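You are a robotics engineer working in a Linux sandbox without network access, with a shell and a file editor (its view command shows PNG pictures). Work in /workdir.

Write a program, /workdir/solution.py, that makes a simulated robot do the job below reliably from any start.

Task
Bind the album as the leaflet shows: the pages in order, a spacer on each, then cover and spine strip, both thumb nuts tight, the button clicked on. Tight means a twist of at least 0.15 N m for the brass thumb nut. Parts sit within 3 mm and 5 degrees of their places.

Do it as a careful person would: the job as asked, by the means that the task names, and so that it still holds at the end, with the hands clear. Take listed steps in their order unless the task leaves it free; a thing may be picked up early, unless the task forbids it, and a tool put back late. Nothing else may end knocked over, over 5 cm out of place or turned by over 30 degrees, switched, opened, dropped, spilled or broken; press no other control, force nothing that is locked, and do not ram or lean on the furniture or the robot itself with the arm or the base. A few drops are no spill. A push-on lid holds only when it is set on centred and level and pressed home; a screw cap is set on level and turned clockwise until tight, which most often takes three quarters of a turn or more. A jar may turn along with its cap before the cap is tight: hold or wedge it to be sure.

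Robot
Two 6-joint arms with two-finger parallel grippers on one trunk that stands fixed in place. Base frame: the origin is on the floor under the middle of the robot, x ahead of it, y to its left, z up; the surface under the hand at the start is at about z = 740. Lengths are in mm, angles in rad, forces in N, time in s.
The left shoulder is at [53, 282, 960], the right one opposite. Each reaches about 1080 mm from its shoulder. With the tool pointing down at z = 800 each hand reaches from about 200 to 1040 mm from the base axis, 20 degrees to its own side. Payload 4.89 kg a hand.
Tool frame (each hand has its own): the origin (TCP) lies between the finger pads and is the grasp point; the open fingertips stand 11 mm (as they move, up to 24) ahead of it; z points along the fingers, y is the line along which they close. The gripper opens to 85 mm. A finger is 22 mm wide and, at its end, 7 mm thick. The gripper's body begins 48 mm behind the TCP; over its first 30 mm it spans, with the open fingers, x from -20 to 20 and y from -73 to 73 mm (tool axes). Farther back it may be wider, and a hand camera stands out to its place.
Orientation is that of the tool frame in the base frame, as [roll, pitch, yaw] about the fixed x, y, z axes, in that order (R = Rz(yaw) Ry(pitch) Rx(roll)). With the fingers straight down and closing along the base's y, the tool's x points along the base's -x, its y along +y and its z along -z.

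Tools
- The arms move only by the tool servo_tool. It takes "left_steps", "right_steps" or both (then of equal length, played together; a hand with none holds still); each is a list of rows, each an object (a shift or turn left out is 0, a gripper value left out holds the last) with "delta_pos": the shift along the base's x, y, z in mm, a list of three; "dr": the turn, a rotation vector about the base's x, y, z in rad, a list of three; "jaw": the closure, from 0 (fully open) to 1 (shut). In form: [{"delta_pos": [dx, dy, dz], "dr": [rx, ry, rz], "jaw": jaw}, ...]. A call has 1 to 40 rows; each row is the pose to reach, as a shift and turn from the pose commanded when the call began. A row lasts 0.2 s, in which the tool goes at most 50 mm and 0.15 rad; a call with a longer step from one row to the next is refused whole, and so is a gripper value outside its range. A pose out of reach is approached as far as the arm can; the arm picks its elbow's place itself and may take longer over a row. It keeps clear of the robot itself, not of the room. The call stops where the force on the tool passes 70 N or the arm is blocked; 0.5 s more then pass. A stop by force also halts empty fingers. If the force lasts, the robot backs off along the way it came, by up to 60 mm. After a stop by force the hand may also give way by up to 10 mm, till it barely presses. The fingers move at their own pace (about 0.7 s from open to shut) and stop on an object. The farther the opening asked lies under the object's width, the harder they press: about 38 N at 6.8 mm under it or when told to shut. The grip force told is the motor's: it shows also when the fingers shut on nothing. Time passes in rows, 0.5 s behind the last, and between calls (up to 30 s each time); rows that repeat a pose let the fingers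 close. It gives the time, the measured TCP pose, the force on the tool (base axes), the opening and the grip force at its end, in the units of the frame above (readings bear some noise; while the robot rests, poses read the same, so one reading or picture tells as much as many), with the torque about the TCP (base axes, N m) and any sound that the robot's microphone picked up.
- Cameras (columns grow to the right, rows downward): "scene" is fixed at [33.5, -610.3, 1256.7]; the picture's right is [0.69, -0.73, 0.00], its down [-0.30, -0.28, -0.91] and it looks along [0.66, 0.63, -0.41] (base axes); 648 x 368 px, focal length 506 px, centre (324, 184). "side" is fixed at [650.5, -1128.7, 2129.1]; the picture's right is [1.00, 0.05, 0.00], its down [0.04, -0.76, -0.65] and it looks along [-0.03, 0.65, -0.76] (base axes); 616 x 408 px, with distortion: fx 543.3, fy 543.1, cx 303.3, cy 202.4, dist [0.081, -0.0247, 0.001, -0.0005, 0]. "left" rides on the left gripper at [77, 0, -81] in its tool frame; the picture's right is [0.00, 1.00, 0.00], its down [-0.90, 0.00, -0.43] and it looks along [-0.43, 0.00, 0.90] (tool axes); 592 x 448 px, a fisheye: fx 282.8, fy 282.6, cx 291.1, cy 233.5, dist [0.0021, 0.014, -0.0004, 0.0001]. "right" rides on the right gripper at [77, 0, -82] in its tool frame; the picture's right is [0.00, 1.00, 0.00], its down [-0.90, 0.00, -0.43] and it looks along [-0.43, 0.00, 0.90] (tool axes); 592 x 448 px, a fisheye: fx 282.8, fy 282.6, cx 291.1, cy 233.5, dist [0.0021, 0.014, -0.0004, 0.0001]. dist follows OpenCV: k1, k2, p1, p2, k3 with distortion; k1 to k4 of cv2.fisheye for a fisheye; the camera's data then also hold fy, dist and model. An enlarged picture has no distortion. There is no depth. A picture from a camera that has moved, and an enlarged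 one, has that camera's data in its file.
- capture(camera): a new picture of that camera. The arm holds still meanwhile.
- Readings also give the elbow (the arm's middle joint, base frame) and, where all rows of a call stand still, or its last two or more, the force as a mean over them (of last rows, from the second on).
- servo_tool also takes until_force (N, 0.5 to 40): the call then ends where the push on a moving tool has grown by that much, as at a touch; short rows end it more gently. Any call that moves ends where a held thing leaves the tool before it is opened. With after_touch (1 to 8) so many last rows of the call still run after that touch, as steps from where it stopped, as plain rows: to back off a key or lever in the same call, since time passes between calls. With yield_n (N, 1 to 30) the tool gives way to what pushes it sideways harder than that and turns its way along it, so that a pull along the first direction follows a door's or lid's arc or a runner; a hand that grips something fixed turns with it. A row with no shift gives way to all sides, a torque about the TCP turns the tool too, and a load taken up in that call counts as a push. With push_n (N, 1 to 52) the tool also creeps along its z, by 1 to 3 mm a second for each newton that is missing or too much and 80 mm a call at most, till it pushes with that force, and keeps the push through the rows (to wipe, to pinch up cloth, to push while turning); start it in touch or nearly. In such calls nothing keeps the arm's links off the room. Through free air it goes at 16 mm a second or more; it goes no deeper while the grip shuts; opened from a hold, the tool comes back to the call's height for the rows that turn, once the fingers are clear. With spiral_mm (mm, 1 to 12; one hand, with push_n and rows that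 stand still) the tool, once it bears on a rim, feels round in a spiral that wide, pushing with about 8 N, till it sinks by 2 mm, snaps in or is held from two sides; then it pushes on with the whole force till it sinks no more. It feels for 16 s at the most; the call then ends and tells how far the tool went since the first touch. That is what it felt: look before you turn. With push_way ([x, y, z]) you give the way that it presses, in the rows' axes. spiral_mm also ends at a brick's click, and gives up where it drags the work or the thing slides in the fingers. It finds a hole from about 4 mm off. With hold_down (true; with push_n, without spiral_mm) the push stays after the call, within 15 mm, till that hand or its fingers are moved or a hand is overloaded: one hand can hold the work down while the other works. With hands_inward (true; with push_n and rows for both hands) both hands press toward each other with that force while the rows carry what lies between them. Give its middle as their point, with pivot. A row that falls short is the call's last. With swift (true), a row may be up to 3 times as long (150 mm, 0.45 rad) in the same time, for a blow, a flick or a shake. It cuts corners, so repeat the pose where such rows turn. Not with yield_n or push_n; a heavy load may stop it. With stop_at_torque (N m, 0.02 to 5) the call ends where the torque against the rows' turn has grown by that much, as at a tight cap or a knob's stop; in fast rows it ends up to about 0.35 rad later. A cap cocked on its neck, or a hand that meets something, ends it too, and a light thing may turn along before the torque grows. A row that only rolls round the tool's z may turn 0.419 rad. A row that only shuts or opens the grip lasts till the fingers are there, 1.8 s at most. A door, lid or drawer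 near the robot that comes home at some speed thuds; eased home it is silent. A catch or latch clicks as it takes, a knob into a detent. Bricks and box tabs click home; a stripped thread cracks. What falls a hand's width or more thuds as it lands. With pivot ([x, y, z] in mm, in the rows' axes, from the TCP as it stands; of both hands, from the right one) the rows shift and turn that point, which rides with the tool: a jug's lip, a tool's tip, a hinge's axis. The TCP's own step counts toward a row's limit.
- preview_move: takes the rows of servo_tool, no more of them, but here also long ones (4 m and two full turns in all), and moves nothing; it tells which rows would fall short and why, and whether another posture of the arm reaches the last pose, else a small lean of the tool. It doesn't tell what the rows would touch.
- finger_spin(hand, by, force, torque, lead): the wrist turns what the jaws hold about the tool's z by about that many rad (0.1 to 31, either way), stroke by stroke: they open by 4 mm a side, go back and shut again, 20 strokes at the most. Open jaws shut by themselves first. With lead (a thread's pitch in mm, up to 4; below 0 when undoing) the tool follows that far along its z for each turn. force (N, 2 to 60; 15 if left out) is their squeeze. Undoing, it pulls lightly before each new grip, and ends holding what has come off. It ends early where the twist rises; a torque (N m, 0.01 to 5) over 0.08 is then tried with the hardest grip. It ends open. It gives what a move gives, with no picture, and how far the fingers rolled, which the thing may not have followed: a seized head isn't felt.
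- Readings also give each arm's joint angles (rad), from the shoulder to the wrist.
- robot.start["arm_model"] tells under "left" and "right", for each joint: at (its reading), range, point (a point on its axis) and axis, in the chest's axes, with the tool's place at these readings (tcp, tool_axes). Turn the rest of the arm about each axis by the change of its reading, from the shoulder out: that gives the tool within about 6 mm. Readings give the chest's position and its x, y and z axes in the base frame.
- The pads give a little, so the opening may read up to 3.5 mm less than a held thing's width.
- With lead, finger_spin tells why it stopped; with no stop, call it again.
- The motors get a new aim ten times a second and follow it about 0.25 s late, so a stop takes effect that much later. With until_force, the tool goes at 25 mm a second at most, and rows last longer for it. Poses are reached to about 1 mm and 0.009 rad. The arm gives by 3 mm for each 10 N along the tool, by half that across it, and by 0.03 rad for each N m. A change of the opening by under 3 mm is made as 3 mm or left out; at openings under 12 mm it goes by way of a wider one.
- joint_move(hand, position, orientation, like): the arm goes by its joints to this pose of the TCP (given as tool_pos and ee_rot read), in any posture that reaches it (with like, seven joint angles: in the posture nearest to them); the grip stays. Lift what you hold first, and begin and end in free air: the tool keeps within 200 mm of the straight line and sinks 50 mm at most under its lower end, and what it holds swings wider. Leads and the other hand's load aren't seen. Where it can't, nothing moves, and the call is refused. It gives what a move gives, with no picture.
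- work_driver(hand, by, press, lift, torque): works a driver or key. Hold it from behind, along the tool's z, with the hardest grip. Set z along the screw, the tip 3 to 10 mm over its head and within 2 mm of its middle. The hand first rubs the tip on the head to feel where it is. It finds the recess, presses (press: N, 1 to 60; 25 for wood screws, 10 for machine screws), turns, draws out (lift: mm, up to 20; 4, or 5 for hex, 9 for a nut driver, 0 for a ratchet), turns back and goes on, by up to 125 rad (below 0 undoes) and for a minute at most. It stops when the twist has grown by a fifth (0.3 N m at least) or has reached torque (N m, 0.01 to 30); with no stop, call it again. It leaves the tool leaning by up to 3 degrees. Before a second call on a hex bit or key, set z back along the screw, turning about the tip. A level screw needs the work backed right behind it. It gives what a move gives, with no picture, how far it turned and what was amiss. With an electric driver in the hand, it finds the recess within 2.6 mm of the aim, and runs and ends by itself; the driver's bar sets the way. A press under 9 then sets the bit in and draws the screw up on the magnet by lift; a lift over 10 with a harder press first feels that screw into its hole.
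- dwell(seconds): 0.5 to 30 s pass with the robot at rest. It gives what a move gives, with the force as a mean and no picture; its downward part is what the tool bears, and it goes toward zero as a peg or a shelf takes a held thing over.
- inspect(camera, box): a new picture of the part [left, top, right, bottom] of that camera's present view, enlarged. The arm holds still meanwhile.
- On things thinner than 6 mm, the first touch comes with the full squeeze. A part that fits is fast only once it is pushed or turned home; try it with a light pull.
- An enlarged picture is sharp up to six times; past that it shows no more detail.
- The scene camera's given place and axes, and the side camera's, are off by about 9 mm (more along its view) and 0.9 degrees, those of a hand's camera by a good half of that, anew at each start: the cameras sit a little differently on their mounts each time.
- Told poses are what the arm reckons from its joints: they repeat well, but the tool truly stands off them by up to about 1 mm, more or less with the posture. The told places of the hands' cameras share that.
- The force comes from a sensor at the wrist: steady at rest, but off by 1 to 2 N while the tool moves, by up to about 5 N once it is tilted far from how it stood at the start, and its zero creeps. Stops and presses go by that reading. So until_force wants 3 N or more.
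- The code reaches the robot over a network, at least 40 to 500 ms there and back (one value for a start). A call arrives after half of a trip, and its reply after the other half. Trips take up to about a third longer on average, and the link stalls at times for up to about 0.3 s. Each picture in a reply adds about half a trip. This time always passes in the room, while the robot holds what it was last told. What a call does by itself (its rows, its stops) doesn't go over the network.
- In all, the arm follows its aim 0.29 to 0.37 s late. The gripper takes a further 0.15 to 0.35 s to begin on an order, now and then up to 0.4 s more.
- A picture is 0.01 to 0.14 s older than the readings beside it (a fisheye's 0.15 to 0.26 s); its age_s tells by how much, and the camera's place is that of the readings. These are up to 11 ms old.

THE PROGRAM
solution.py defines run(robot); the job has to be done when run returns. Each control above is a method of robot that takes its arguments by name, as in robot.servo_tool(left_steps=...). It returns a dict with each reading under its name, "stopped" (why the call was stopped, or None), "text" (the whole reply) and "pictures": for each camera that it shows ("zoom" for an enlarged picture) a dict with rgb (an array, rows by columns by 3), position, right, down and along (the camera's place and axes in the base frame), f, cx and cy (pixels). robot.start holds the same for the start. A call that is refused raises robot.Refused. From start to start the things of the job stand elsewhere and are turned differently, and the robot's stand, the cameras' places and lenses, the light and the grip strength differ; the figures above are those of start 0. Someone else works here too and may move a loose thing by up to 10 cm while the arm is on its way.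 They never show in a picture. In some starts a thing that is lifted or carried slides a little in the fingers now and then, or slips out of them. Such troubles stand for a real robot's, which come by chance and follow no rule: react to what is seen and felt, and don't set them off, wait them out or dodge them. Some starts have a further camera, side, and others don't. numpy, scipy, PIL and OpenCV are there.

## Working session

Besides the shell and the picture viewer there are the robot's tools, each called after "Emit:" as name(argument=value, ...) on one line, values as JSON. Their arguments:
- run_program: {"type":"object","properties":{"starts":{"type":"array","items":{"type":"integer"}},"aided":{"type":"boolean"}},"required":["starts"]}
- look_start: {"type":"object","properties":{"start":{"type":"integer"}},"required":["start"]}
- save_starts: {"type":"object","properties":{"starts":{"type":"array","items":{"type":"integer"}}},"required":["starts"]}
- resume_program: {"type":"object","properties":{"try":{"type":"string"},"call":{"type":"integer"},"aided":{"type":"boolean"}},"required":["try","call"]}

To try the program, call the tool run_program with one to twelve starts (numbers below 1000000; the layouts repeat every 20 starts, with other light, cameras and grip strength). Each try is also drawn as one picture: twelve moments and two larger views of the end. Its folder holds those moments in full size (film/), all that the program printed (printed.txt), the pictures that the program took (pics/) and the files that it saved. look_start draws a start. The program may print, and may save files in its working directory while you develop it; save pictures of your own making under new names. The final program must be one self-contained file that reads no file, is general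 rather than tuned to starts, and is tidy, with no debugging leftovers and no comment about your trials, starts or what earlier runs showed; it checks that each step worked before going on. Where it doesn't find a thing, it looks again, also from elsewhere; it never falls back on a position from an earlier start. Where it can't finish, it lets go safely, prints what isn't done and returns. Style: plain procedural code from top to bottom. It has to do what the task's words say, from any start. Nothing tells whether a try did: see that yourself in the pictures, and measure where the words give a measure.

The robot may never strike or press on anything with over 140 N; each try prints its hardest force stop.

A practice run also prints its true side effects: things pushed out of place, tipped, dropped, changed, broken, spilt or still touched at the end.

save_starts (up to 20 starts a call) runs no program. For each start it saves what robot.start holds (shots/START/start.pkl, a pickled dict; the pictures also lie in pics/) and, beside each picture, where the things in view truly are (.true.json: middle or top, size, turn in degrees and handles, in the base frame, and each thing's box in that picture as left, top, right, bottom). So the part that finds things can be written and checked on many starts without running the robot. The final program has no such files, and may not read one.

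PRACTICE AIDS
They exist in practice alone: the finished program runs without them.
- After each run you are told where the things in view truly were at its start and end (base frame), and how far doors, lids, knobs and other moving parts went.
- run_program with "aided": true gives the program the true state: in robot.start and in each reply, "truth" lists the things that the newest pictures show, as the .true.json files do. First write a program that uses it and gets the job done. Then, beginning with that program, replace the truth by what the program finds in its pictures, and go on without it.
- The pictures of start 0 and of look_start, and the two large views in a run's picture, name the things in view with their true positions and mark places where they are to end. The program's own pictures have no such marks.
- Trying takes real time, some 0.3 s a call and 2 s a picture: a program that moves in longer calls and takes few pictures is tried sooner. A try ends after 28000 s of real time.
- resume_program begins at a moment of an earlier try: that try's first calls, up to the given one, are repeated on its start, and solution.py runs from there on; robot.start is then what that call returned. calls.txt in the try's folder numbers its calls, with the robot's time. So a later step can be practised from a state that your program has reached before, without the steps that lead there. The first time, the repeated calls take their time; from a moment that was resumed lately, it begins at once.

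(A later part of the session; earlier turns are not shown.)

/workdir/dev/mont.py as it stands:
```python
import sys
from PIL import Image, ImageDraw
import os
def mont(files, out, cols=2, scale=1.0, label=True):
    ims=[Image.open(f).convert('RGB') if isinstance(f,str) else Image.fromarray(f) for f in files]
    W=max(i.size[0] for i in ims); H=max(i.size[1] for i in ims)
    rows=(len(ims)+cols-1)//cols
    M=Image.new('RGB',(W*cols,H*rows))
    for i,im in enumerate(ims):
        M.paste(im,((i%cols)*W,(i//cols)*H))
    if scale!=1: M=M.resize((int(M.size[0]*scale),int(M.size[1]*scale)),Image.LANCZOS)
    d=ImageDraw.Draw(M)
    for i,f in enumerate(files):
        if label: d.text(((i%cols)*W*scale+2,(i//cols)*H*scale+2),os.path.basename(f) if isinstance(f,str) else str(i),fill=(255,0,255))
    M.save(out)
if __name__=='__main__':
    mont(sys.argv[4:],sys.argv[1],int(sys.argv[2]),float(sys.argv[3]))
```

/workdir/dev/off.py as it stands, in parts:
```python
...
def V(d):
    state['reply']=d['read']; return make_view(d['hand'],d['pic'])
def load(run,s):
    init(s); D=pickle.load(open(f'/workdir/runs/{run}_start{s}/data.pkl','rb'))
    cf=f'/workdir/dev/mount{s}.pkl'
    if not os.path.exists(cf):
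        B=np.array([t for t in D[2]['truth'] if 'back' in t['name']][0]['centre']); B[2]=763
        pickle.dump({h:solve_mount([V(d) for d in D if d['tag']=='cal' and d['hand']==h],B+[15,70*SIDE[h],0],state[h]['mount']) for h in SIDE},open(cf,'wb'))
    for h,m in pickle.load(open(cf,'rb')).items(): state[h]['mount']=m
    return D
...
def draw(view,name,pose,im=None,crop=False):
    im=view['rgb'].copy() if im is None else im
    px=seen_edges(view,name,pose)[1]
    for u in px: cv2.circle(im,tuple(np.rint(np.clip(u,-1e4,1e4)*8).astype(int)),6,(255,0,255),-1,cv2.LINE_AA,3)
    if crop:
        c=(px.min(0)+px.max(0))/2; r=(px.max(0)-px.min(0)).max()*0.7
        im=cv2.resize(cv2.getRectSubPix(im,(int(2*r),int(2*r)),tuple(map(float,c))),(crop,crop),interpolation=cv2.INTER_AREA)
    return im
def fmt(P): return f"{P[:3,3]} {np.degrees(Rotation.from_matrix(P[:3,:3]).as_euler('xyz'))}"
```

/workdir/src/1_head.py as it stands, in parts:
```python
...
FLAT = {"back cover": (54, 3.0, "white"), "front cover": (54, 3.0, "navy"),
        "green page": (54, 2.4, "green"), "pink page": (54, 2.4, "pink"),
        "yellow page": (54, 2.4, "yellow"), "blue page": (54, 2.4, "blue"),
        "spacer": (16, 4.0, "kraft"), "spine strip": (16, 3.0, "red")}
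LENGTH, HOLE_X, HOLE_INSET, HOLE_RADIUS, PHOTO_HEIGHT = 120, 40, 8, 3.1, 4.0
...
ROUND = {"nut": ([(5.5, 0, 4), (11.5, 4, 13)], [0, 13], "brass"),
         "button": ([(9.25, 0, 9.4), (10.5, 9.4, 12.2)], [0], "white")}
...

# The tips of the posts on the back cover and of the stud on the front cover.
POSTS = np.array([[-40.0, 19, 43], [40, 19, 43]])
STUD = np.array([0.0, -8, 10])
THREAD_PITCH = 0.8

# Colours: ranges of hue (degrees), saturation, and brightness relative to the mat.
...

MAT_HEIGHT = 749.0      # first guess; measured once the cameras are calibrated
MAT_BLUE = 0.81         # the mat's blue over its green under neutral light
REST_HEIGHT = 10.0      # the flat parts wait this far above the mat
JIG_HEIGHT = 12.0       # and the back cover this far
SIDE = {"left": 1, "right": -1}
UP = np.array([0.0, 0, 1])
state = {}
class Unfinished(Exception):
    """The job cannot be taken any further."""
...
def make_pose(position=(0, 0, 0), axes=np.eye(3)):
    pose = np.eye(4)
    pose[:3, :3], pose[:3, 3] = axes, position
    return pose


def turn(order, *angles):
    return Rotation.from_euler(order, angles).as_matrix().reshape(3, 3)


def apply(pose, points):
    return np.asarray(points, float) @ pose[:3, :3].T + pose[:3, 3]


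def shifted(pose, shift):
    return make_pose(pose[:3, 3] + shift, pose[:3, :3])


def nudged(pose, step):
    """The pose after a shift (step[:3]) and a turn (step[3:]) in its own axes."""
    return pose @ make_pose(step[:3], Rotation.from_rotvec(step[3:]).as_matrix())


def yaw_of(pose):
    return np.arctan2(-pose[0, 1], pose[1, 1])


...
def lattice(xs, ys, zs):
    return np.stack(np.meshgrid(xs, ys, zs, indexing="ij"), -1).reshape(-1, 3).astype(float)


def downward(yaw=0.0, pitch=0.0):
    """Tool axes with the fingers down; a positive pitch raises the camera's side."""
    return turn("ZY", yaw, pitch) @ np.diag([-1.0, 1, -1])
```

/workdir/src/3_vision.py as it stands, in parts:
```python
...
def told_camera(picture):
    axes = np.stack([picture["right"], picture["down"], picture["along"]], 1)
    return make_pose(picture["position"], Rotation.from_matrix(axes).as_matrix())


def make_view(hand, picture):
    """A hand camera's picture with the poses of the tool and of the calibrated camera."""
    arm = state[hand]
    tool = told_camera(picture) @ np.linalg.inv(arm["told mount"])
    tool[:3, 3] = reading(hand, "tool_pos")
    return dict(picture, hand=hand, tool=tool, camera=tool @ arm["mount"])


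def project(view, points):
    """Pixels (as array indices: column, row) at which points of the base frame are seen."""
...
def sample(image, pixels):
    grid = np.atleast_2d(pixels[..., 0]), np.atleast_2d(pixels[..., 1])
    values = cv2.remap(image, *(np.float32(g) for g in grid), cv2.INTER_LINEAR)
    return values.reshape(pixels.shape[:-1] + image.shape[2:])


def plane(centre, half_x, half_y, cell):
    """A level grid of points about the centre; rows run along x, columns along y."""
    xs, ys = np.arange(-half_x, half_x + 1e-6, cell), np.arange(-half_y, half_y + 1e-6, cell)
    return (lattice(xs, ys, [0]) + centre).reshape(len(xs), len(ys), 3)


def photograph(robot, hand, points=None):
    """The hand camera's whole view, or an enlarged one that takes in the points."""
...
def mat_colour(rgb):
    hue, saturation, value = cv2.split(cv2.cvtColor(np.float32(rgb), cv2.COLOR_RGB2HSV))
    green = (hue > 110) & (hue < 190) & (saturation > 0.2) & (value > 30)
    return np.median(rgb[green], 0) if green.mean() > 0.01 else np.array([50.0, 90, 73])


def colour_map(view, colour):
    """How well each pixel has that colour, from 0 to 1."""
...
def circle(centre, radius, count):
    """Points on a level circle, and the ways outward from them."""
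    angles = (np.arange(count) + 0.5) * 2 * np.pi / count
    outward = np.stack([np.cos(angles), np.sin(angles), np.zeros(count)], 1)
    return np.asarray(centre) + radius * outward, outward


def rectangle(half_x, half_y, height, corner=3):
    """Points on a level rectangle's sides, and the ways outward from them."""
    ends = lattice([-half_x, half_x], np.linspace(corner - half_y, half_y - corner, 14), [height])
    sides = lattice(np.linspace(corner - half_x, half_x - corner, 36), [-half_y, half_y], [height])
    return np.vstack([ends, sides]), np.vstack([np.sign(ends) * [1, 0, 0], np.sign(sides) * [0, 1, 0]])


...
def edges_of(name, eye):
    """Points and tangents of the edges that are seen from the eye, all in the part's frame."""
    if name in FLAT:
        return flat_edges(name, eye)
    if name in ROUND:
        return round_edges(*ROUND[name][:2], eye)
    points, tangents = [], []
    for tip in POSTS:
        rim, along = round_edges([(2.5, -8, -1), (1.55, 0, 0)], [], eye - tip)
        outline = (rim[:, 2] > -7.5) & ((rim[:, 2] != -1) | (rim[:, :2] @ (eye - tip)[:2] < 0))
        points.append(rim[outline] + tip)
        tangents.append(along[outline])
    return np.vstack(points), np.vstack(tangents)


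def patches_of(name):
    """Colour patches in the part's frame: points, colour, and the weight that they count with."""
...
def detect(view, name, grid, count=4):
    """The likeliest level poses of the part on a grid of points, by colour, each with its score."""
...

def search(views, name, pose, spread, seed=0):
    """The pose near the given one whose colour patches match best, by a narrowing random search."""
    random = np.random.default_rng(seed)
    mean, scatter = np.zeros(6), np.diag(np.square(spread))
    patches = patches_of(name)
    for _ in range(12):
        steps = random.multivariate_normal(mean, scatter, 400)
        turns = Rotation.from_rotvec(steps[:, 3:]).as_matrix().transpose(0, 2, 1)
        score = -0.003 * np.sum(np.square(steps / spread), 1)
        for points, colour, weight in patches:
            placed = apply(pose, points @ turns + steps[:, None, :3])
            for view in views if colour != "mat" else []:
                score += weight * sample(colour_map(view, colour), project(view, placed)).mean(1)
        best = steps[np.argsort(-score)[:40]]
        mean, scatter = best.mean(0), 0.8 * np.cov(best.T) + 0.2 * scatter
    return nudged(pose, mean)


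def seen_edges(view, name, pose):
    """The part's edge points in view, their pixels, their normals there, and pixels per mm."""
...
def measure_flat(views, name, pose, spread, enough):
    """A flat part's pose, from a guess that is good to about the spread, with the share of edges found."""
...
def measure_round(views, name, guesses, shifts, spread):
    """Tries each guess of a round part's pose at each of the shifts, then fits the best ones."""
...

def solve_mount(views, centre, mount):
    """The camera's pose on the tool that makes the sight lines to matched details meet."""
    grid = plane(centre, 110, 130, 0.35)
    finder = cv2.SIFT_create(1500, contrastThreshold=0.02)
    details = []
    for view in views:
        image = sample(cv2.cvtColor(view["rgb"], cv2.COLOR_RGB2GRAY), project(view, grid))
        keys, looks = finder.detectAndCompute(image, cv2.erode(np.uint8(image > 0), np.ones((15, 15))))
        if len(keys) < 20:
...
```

View /tmp/a.png

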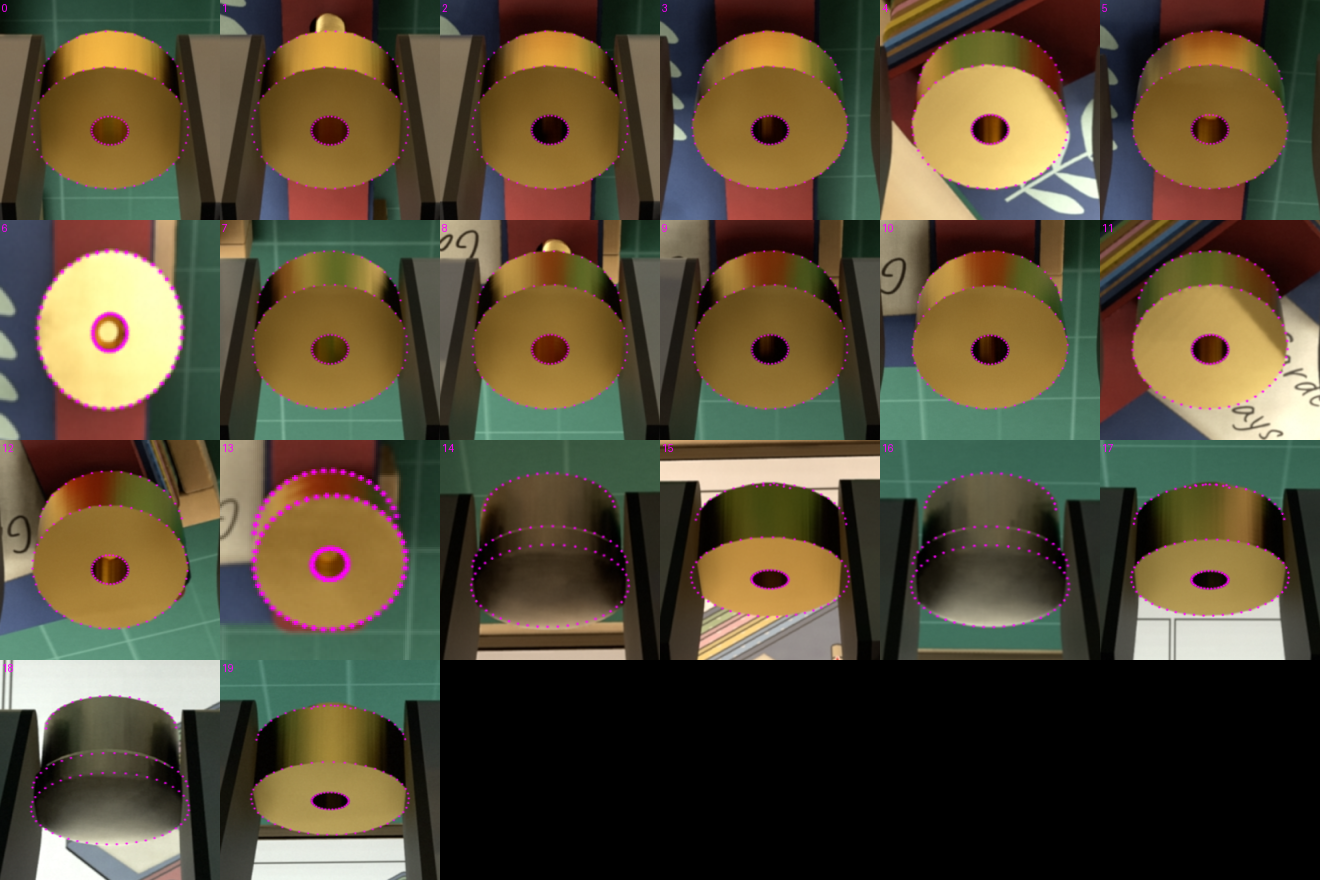

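```bash
cd /workdir; cat > /tmp/t4.py <<'E'
exec(open('/workdir/dev/off.py').read())
ims=[]
for run,s in [('005',0),('007',9),('007',11),('007',2)]:
    D=load(run,s)
    B=np.array([t for t in D[2]['truth'] if 'back' in t['name']][0]['centre']); B[2]=761
    for h in SIDE: state[h]['mount']=state[h]['told mount']
    for d in D:
        if d['tag'] not in('back',): continue
        v=V(d); t0=time.time()
        f=max([e for z in(-15,0,15) for e in detect(v,'back cover',plane(B+[0,0,z],110,110,1.5),1)],key=lambda e:e[0])
        P,sup=measure_flat([v],'back cover',f[1],[3,3,8,.03,.03,.05],0.9)
        Q,s2=measure_round([v],'posts',[P],lattice(np.arange(-3,3.1,.3),np.arange(-3,3.1,.3),[0]),[2,2,2,.002,.002,.02])
        print(s,d['hand'],round(float(f[0]),2),f[1][:3,3]-B,fmt(shifted(P,-B)),round(sup,2),'|',fmt(shifted(Q,-B)),round(s2,2),round(time.time()-t0,1))
        ims.append(draw(v,'posts',Q,draw(v,'back cover',P)))
mont(ims,'/tmp/a.png',4,0.7)
E
python3 /tmp/t4.py
```

```text
0 left 0.96 [2.5 2.5 0. ] [ 4.29  2.03 -0.49] [-0.13 -0.95 -0.19] 0.97 | [ 5.66  2.12 -1.31] [-0.12 -0.95 -0.3 ] 0.97 1.3
0 right 0.96 [-2.  1.  0.] [-3.95 -1.7  -3.39] [-0.07  0.56 -0.04] 0.54 | [-2.84  1.42 -5.37] [-0.07  0.57 -0.12] 0.79 1.5
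9 left 0.79 [  5.5  -0.5 -15. ] [ 0.49  0.33 -6.99] [ 0.22 -0.16  0.2 ] 0.96 | [ 1.51  0.58 -7.64] [ 0.22 -0.16  0.19] 0.93 1.3
9 right 0.98 [-2. -2.  0.] [-0.33 -3.04 -5.41] [ 0.27 -0.62  0.42] 0.99 | [ 0.79 -2.59 -6.34] [ 0.27 -0.62  0.41] 0.92 1.3
11 left 0.9 [ 4.  -3.5 15. ] [ 5.4  -1.95 13.53] [ 0.56 -1.35  0.29] 0.99 | [ 6.81 -1.51 13.16] [ 0.56 -1.35  0.23] 0.49 1.3
11 right 0.98 [ 11.5  -0.5 -15. ] [  9.33   1.47 -14.37] [ 0.19 -1.28 -0.36] 0.95 | [  9.88   1.53 -15.44] [ 0.19 -1.27 -0.44] 0.89 1.3
2 left 0.97 [2.5 4.  0. ] [3.11 5.56 1.48] [0.38 0.1  0.04] 0.99 | [2.82 5.38 1.92] [0.38 0.09 0.08] 0.95 1.3
2 right 0.98 [-0.5 -3.5  0. ] [-2.21 -4.45  6.01] [ 0.48  0.62 -0.29] 0.99 | [-2.37 -4.    5.91] [ 0.48  0.62 -0.22] 0.9 1.3
```

View /tmp/a.png

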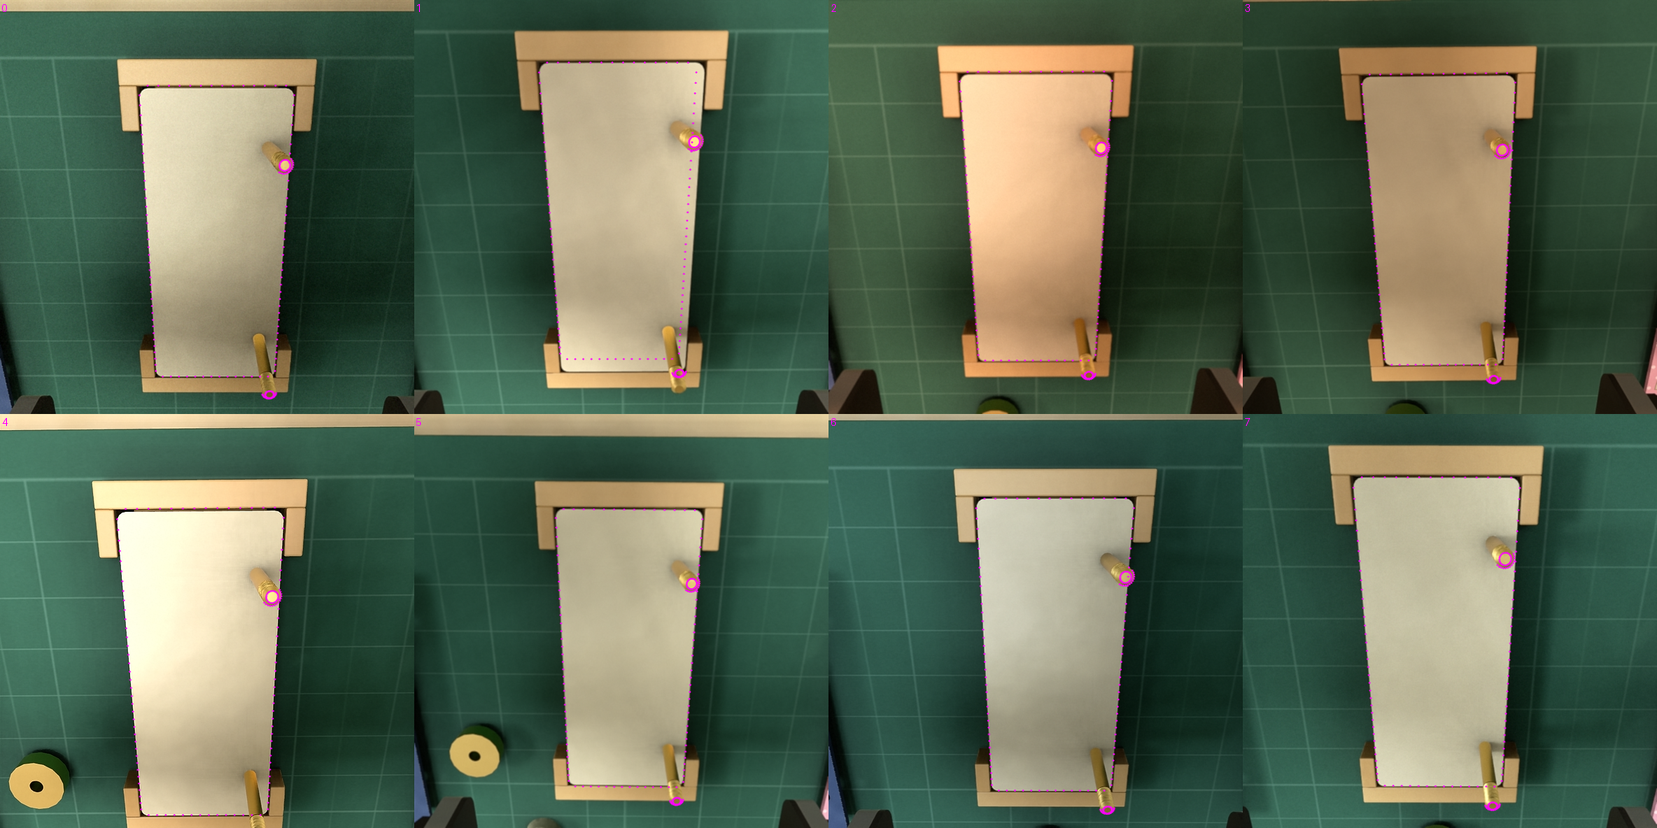

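```bash
cd /workdir; python3 -c "
import pickle,numpy as np
d=pickle.load(open('shots/0/start.pkl','rb'))
for h in ('left','right'):
    m=d['arm_model'][h]; print(h,{k:(v if k!='joints' else [(j['at'],j['range']) for j in v]) for k,v in m.items() if k in('joints','range')})
print([k for k in d])
for s in range(20):
    d=pickle.load(open(f'shots/{s}/start.pkl','rb')); print(s,d['left_tool_pos'],d['left_ee_rot'],d['right_tool_pos'],d['right_ee_rot'],d['chest position'][2])
" | cut -c1-420; grep -n "spin\|placed\|push" runs/006_start0/log.txt | cut -c1-330; grep -A32 "^def job" solution.py | cut -c1-200 | tail -22
```

```text
left {'range': [[-2.96706, 2.96706], [-1.65806, 1.95477], [0.0, 0.0], [0.03491, 2.86234], [-1.15192, 4.76475], [-2.96706, 2.96706], [-3.05433, 3.05433]]}
right {'range': [[-2.96706, 2.96706], [-1.65806, 1.95477], [0.0, 0.0], [0.03491, 2.86234], [-1.15192, 4.76475], [-2.96706, 2.96706], [-3.05433, 3.05433]]}
['stopped', 'text', 'clock', 'left_tool_pos', 'left_ee_rot', 'left_wrist_force', 'left_wrist_torque', 'left_width', 'left_grip_force', 'left_joint angles', 'left_elbow', 'right_tool_pos', 'right_ee_rot', 'right_wrist_force', 'right_wrist_torque', 'right_width', 'right_grip_force', 'right_joint angles', 'right_elbow', 'chest position', 'chest axes', 'pictures', 'arm_model']
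0 [635.6, 257.1, 1068.8] [3.141, 0.0, -3.141] [619.0, -317.6, 1013.7] [3.141, 0.0, -3.14] 959.9
1 [558.9, 262.9, 1080.5] [3.142, 0.0, 3.141] [619.0, -268.0, 1004.7] [3.142, 0.0, 3.141] 960.0
2 [592.2, 184.4, 1020.8] [3.141, 0.0, -3.142] [703.2, -320.4, 1036.3] [-3.142, 0.002, -3.142] 960.1
3 [532.8, 175.4, 1069.1] [3.141, 0.002, -3.142] [523.8, -198.8, 1018.5] [-3.141, 0.0, -3.14] 959.9
4 [610.8, 298.9, 1078.4] [-3.14, 0.002, -3.14] [514.7, -222.3, 1064.7] [-3.141, 0.0, 3.141] 960.0
5 [514.6, 223.1, 1065.8] [3.142, 0.002, -3.141] [511.3, -231.3, 1034.0] [-3.14, 0.002, -3.14] 960.0
6 [684.9, 333.3, 1031.8] [3.141, 0.0, -3.141] [638.0, -345.6, 1009.2] [-3.141, 0.0, -3.14] 960.0
7 [610.1, 209.5, 997.4] [-3.141, 0.0, 3.141] [668.2, -346.6, 1101.2] [3.142, 0.0, 3.142] 959.9
8 [691.7, 332.2, 1032.2] [-3.142, 0.0, -3.142] [579.3, -229.2, 1083.5] [3.14, -0.002, 3.14] 960.2
9 [683.0, 200.9, 1018.9] [3.142, 0.0, -3.142] [626.7, -362.4, 1037.4] [-3.138, 0.002, 3.141] 960.1
10 [643.1, 323.2, 1080.0] [3.141, 0.002, 3.141] [495.6, -261.7, 1071.7] [3.142, 0.0, 3.142] 960.0
11 [565.2, 211.9, 1043.3] [3.141, 0.0, -3.14] [679.3, -328.1, 1000.3] [3.141, 0.0, 3.142] 960.0
12 [596.3, 165.4, 1062.0] [-3.142, 0.0, -3.141] [596.7, -364.6, 1097.2] [-3.138, 0.0, -3.14] 960.0
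13 [521.5, 205.5, 1036.6] [3.142, 0.0, -3.141] [686.0, -282.0, 1062.5] [3.14, 0.0, -3.141] 960.0
14 [717.9, 357.0, 1001.0] [-3.14, 0.0, -3.142] [584.7, -288.9, 1055.8] [3.141, 0.0, 3.141] 960.0
15 [674.6, 309.0, 1034.0] [-3.142, 0.0, -3.142] [626.3, -177.3, 1033.6] [-3.14, 0.0, -3.142] 960.2
16 [556.5, 229.3, 1087.3] [-3.14, 0.002, -3.138] [674.4, -169.4, 1004.9] [-3.142, 0.0, -3.14] 960.0
17 [566.3, 182.0, 1003.9] [3.141, 0.0, -3.142] [523.7, -311.6, 1022.6] [3.14, -0.002, 3.14] 960.0
18 [596.3, 240.3, 1024.4] [-3.141, 0.0, -3.14] [629.8, -322.5, 1022.9] [-3.141, 0.0, -3.14] 959.9
19 [528.9, 185.5, 1104.8] [-3.141, 0.0, 3.141] [494.2, -263.9, 1099.1] [-3.141, 0.002, -3.141] 960.0
7:placed 368.1 [563.1, -10.2, 826.6] F [1.0, 0.8, 1.2] T [-0.15, 0.05, 0.06] w 21.3 37.8 ["stopped in row 8 (right hand): the force on the tool changed by as much as was asked; the commanded pose now lies on the row's line, as far along as the tool got"]
8:push 370.2 [563.2, -10.3, 826.3] F [1.4, 1.5, 6.7] T [-0.17, 0.12, 0.07] w 21.3 37.5 
10:spin 400.2 [562.6, -9.9, 825.7] F [0.7, 0.1, 0.3] T [-0.03, 0.09, 0.04] w 32.5 0.0 ['fingers rolled: 6.301', 'strokes: 4']
13:spin 466.0 [563.4, -10.6, 825.0] F [0.8, 0.7, 0.3] T [-0.12, 0.09, 0.04] w 32.5 0.1 ['fingers rolled: 17.802', 'strokes: 7']
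16:spin 535.6 [564.6, -9.9, 823.4] F [0.8, 0.3, 0.5] T [-0.07, 0.11, 0.04] w 32.5 0.0 ['fingers rolled: 14.032', 'strokes: 7', 'stopped: the twist at the wrist rose to the torque asked for']
27:placed 560.1 [643.3, -10.6, 826.9] F [0.9, 1.3, 1.3] T [-0.13, 0.09, 0.04] w 22.7 37.7 ["stopped in row 7 (right hand): the force on the tool changed by as much as was asked; the commanded pose now lies on the row's line, as far along as the tool got"]
28:push 562.2 [643.3, -10.5, 826.9] F [-0.7, 0.1, 7.3] T [-0.15, 0.16, 0.04] w 22.7 37.6 
30:spin 592.1 [643.2, -11.1, 825.7] F [0.9, 0.7, 0.4] T [-0.13, 0.11, 0.04] w 34.7 0.0 ['fingers rolled: 6.301', 'strokes: 4']
33:spin 658.1 [643.3, -11.0, 825.2] F [1.3, 0.9, 0.2] T [-0.17, 0.16, 0.03] w 34.7 0.1 ['fingers rolled: 17.977', 'strokes: 7']
36:spin 729.9 [643.6, -10.2, 823.2] F [1.0, 0.8, -0.1] T [-0.15, 0.13, 0.04] w 34.4 0.1 ['fingers rolled: 14.032', 'strokes: 7', 'stopped: the twist at the wrist rose to the torque asked for']
48:placed 756.0 [603.0, -37.3, 818.5] F [0.9, 1.2, 0.2] T [-0.2, 0.1, 0.04] w 10.4 0.0 
49:push 758.1 [603.4, -37.2, 816.9] F [-0.6, 0.3, 7.6] T [-0.19, 0.15, 0.02] w 10.4 0.1 
51:push15 760.6 [603.4, -37.2, 816.5] F [-0.4, 0.8, 13.6] T [-0.14, 0.15, 0.0] w 10.4 0.1 
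52:push25 762.7 [603.6, -37.2, 815.7] F [-2.7, -0.3, 24.4] T [-0.14, 0.23, -0.01] w 10.9 1.6 
53:push35 764.9 [603.7, -36.0, 815.2] F [-4.8, 0.2, 34.6] T [-0.13, 0.28, 0.0] w 10.4 3.1 
54:push45 767.0 [603.8, -35.9, 814.8] F [-6.8, 0.3, 44.2] T [-0.1, 0.38, -0.02] w 10.9 4.7 
        move(robot,h,B+[90,30*side[h],250],hold=2); T=shot(robot,h,'survey')
        for d,yaw,pitch in [([20,0,100],1.2,0),([-10,0,110],0,-0.4),([90,0,100],0,0.4),([20,0,100],-1.2,0)]:
            move(robot,h,B+d+[0,70*side[h],0],down(yaw,pitch),hold=2); shot(robot,h,'cal',corners(B+[15,70*side[h],0],75,100))
        move(robot,h,B+[20,0,90],down(),hold=2); shot(robot,h,'back',corners(B,70,40))
        for n in (('pink album page','yellow album page','blue album page','green album page') if h=='left' else ('album front cover','red spine strip','kraft spacer')):
            t=near(T,n,B); c=np.array(t['centre']); c[2]=759
            move(robot,h,c+[15,0,90],down(),w=85,hold=2); shot(robot,h,'pre '+n,corners(c,70,t['size'][0]/2+10))
        park(h)
    h='right'; F=B+[-10,-300,-15]
    for n in('ivory cover button','brass thumb nut'):
        c=np.array(near(T,n,B+[200,-50,0])['centre'])
        for k in range(4):
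            yaw=np.pi/2 if k else 0
            for y2 in ((yaw-2.2,yaw) if k in(1,3) else (yaw,)):
                R=down(y2); move(robot,h,[c[0],c[1],840]-R[:,0]*30,R,w=85,hold=3)
                t=near(shot(robot,h,f'lie{k} '+n,corners([c[0],c[1],760],45,45)),n,c); log('==',k,n,brief(t))
                if t: c=np.array(t['centre'])
            if k==1: move(robot,h,B+[90,-200,250],down(),hold=2); shot(robot,h,'survey')
            R=down(yaw,-0.42 if k!=3 else 0); v=(1.5,3,1.5,5)[k]
            c[2]=749+(6.5 if k%2==0 else 10.5)
            g=c-R[:,2]*(24.3-v)
            move(robot,h,g+[0,0,40],R,w=34,hold=3)
```

```bash
cd /workdir; python3 - <<'E'
import re
s=open('src/1_head.py').read()
s=s.replace('''# The tips of the posts on the back cover and of the stud on the front cover.
POSTS = np.array([[-40.0, 19, 43], [40, 19, 43]])
STUD = np.array([0.0, -8, 10])
THREAD_PITCH = 0.8
''','''# The tips of the posts on the back cover and of the stud on the front cover.
PINS = {"posts": np.array([[-40.0, 19, 43], [40, 19, 43]]), "stud": np.array([[0.0, -8, 10]])}
THREAD_PITCH, NUT_TORQUE = 0.8, 0.25
''')
s=s.replace('''MAT_HEIGHT = 749.0      # first guess; measured once the cameras are calibrated
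''','''MAT_HEIGHT = 749.0      # first guess, until a hand has felt the mat
''')
s=s.replace('''SIDE = {''','''SAFE_HEIGHT = 100.0     # with the TCP this far above the mat, the fingers pass over everything
OPEN = 85.0
SIDE = {''')
open('src/1_head.py','w').write(s)

s=open('src/3_vision.py').read()
s=s.replace("for tip in POSTS:","for tip in PINS[name]:")
i=s.index('def solve_mount')
s=s[:i]+'''def solve_mount(fits, name):
    """The camera's pose on the tool that makes the fits of one level part agree.

    Gives it with the part's height and the misfit that is left, in mm. The camera's place along
    the tool's z doesn't show in such views, and stays as it is.
    """
    mount, first = state[fits[0][0]["hand"]]["mount"], fits[0][1]
    outline = rectangle(LENGTH / 2, FLAT[name][0] / 2, FLAT[name][1])[0]

    def mount_at(trial):
        return make_pose(mount[:3, 3] + [*trial[:2], 0], turn("xyz", *trial[2:5]) @ mount[:3, :3])

    def misfit(trial):
        points = apply(make_pose(trial[5:8], turn("z", trial[8])), outline)
        return np.concatenate([(project(dict(view, camera=view["tool"] @ mount_at(trial)), points)
                                - project(view, apply(pose, outline))).ravel()
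                               * np.linalg.norm(view["camera"][:3, 3] - pose[:3, 3]) / view["f"]
                               for view, pose in fits])

    result = least_squares(misfit, [0] * 5 + [*first[:3, 3], yaw_of(first)], x_scale="jac")
    return mount_at(result.x), result.x[7], np.sqrt(np.mean(result.fun ** 2))
'''
s=s.replace('''def search(views''','''def likeness(view, name, pose):
    """How well the part's colours match the view at that pose."""
    return sum(weight * sample(colour_map(view, colour), project(view, apply(pose, points))).mean()
               for points, colour, weight in patches_of(name))


def search(views''')
open('src/3_vision.py','w').write(s)
E
cat > src/2_motion.py <<'E'

# ---------------------------------------------------------------- moving

def reading(hand, key):
    return np.asarray(state["reply"][f"{hand}_{key}"], float)


def tool_pose(hand):
    return make_pose(reading(hand, "tool_pos"), turn("xyz", *reading(hand, "ee_rot")))


def reach(opening):
    """How far the fingertips stand ahead of the TCP."""
    return np.interp(opening, [0, 16, 22, 35, 54, 70, 85], [23.9, 24.3, 24.3, 23.4, 20.3, 16.3, 11.2])


def move(robot, hand, target=None, opening=None, step=45.0, hold=0, **options):
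    """Goes straight to the target, by at most step a row. Gives the reason if it was stopped."""
    aim = state[hand]["aim"]
    target = aim if target is None else target
    shift = target[:3, 3] - aim[:3, 3]
    spin = Rotation.from_matrix(target[:3, :3] @ aim[:3, :3].T).as_rotvec()
    count = int(np.clip(np.ceil(max(np.linalg.norm(shift) / step, np.linalg.norm(spin) / 0.14)), 1, 40 - hold))
    jaw = {} if opening is None else {"jaw": float(np.clip(1 - opening / OPEN, 0, 1))}
    rows = [{"delta_pos": (shift * share).tolist(), "dr": (spin * share).tolist(), **jaw}
            for share in np.minimum(np.arange(1, count + hold + 1) / count, 1)]
    state["reply"] = robot.servo_tool(**{hand + "_steps": rows}, **options)

    # Rows count from the commanded pose, so that is what is kept track of.
    stopped, reached = state["reply"]["stopped"], tool_pose(hand)
    astray = Rotation.from_matrix(reached[:3, :3] @ target[:3, :3].T).magnitude() > 0.025
    share = 1.0 if stopped or "push_n" in options else 0.3
    state[hand]["aim"] = reached if astray else shifted(target, share * (reached - target)[:3, 3])
    return stopped


def set_jaws(robot, hand, opening):
    move(robot, hand, opening=opening, hold=3)


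def rise(robot, hand, height=SAFE_HEIGHT, step=20.0):
    """Goes straight up until the TCP is that high above the mat."""
    aim = state[hand]["aim"]
    missing = state[hand]["mat"] + height - aim[2, 3]
    return move(robot, hand, shifted(aim, UP * missing), step=step) if missing > 3 else None


def unwind(robot, hand):
    """Turns the wrist back to the middle of its range."""
    move(robot, hand, nudged(state[hand]["aim"], [0, 0, 0, 0, 0, -reading(hand, "joint angles")[-1]]))


def station(hand):
    """Where the hand is out of the other's way and overlooks its half of the mat."""
    return make_pose(state["mat middle"] + [30, 260 * SIDE[hand], 240], downward())


def park(robot, hand):
    if np.linalg.norm((state[hand]["aim"] - station(hand))[:3, 3]) > 5:
        rise(robot, hand)
        if abs(reading(hand, "joint angles")[-1]) > 2:
            unwind(robot, hand)
        move(robot, hand, station(hand), OPEN, hold=2)


def look_from(robot, hand, place, yaw=0.0, points=None):
    """Takes the empty hand to that place, with the other one out of the way, and photographs."""
    park(robot, "left" if hand == "right" else "right")
    rise(robot, hand)
    if move(robot, hand, make_pose(place, downward(yaw)), OPEN, hold=2):
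        raise Unfinished(f"the {hand} hand met something on its way")
    return photograph(robot, hand, points)

E
cat > dev/off.py <<'E'
"""Offline harness."""
import sys, pickle, time, os, glob
import numpy as np, cv2
sys.path.insert(0,'/workdir/dev')
from mont import mont
np.set_printoptions(precision=2,suppress=True,linewidth=200)
for f in sorted(glob.glob('/workdir/src/*.py')): exec(compile(open(f).read(),f,'exec'))
def init(s):
    d=pickle.load(open(f'/workdir/shots/{s}/start.pkl','rb')); state['reply']=d
    for h in SIDE:
        p=d['pictures'][h]; m=np.linalg.inv(tool_pose(h))@told_camera(p); c=mat_colour(p['rgb']); w=MAT_BLUE*c[1]/c[2]
        state[h]={'told mount':m,'mount':m,'lens':p,'balance':np.float32([1/w,1,w]),'mat':749.,'aim':tool_pose(h)}
    return d
def V(d):
    state['reply']=d['read']; return make_view(d['hand'],d['pic'])
def load(run,s):
    init(s); D=pickle.load(open(f'/workdir/runs/{run}_start{s}/data.pkl','rb'))
    for h,m in pickle.load(open(f'/workdir/dev/mount{s}.pkl','rb')).items(): state[h]['mount']=m
    return D
def views(folder):
    """Views of a debug run (dicts with truth and tag); also sets the state."""
    d=pickle.load(open(glob.glob(f'/workdir/runs/{folder}*/views.pkl')[0],'rb')); state.update(d['state'])
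    for v in d['views']: v['rgb']=cv2.imdecode(v.pop('png'),1)
    return d['views']
def short(n):
    for k in list(FLAT)+list(ROUND):
        if all(w in n.split() for w in k.split()): return k
def draw(view,name,pose,im=None,crop=False):
    im=view['rgb'].copy() if im is None else im
    px=seen_edges(view,name,pose)[1]
    for u in px: cv2.circle(im,tuple(np.rint(np.clip(u,-1e4,1e4)*8).astype(int)),6,(255,0,255),-1,cv2.LINE_AA,3)
    if crop:
        c=(px.min(0)+px.max(0))/2; r=(px.max(0)-px.min(0)).max()*0.7
        im=cv2.resize(cv2.getRectSubPix(im,(int(2*r),int(2*r)),tuple(map(float,c))),(crop,crop),interpolation=cv2.INTER_AREA)
    return im
def fmt(P): return f"{P[:3,3]} {np.degrees(Rotation.from_matrix(P[:3,:3]).as_euler('xyz'))}"
E
cat > /tmp/t5.py <<'E'
exec(open('/workdir/dev/off.py').read())
import json
ims=[]
for s in range(20):
    d=init(s)
    T=json.load(open(glob.glob(f'/workdir/shots/{s}/**/*scene*.true.json',recursive=True)[0])); T=T if isinstance(T,list) else T['things']
    grid=plane(np.array([650,0,749.]),350,600,4)
    m=np.max([sample(colour_map(v,'mat'),project(v,grid)) for v in [make_view(h,d['pictures'][h]) for h in SIDE]],0)
    m=cv2.medianBlur(np.uint8(m>0.5),5)
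    n,lab,st,_=cv2.connectedComponentsWithStats(m); k=1+st[1:,4].argmax(); p=grid[lab==k]
    lo,hi=np.percentile(p,[0.3,99.7],0)
    print(s,(lo+hi)/2-[t for t in T if 'board' in t['name']][0]['centre'],hi-lo)
    ims.append(np.dstack([m*255]*3))
mont(ims,'/tmp/a.png',5,0.8)
E
python3 /tmp/t5.py
```

```text
0 [ 1.  0. -3.] [308. 836.   0.]
1 [-3.94 -2.   -3.  ] [302.12 840.     0.  ]
2 [ 1.  0. -3.] [312. 844.   0.]
3 [-3.  6. -3.] [300. 824.   0.]
4 [ 1.  6. -3.] [320. 824.   0.]
5 [ 7.  6. -3.] [316. 856.   0.]
6 [-1. -4. -3.] [308. 828.   0.]
7 [ 1. -8. -3.] [304. 828.   0.]
8 [-7.  0. -3.] [304. 836.   0.]
9 [-1. -4. -3.] [300. 828.   0.]Traceback (most recent call last):
  File "/tmp/t5.py", line 12, in <module>
    print(s,(lo+hi)/2-[t for t in T if 'board' in t['name']][0]['centre'],hi-lo)
                      ~~~~~~~~~~~~~~~~~~~~~~~~~~~~~~~~~~~~~~^^^
IndexError: list index out of range
```

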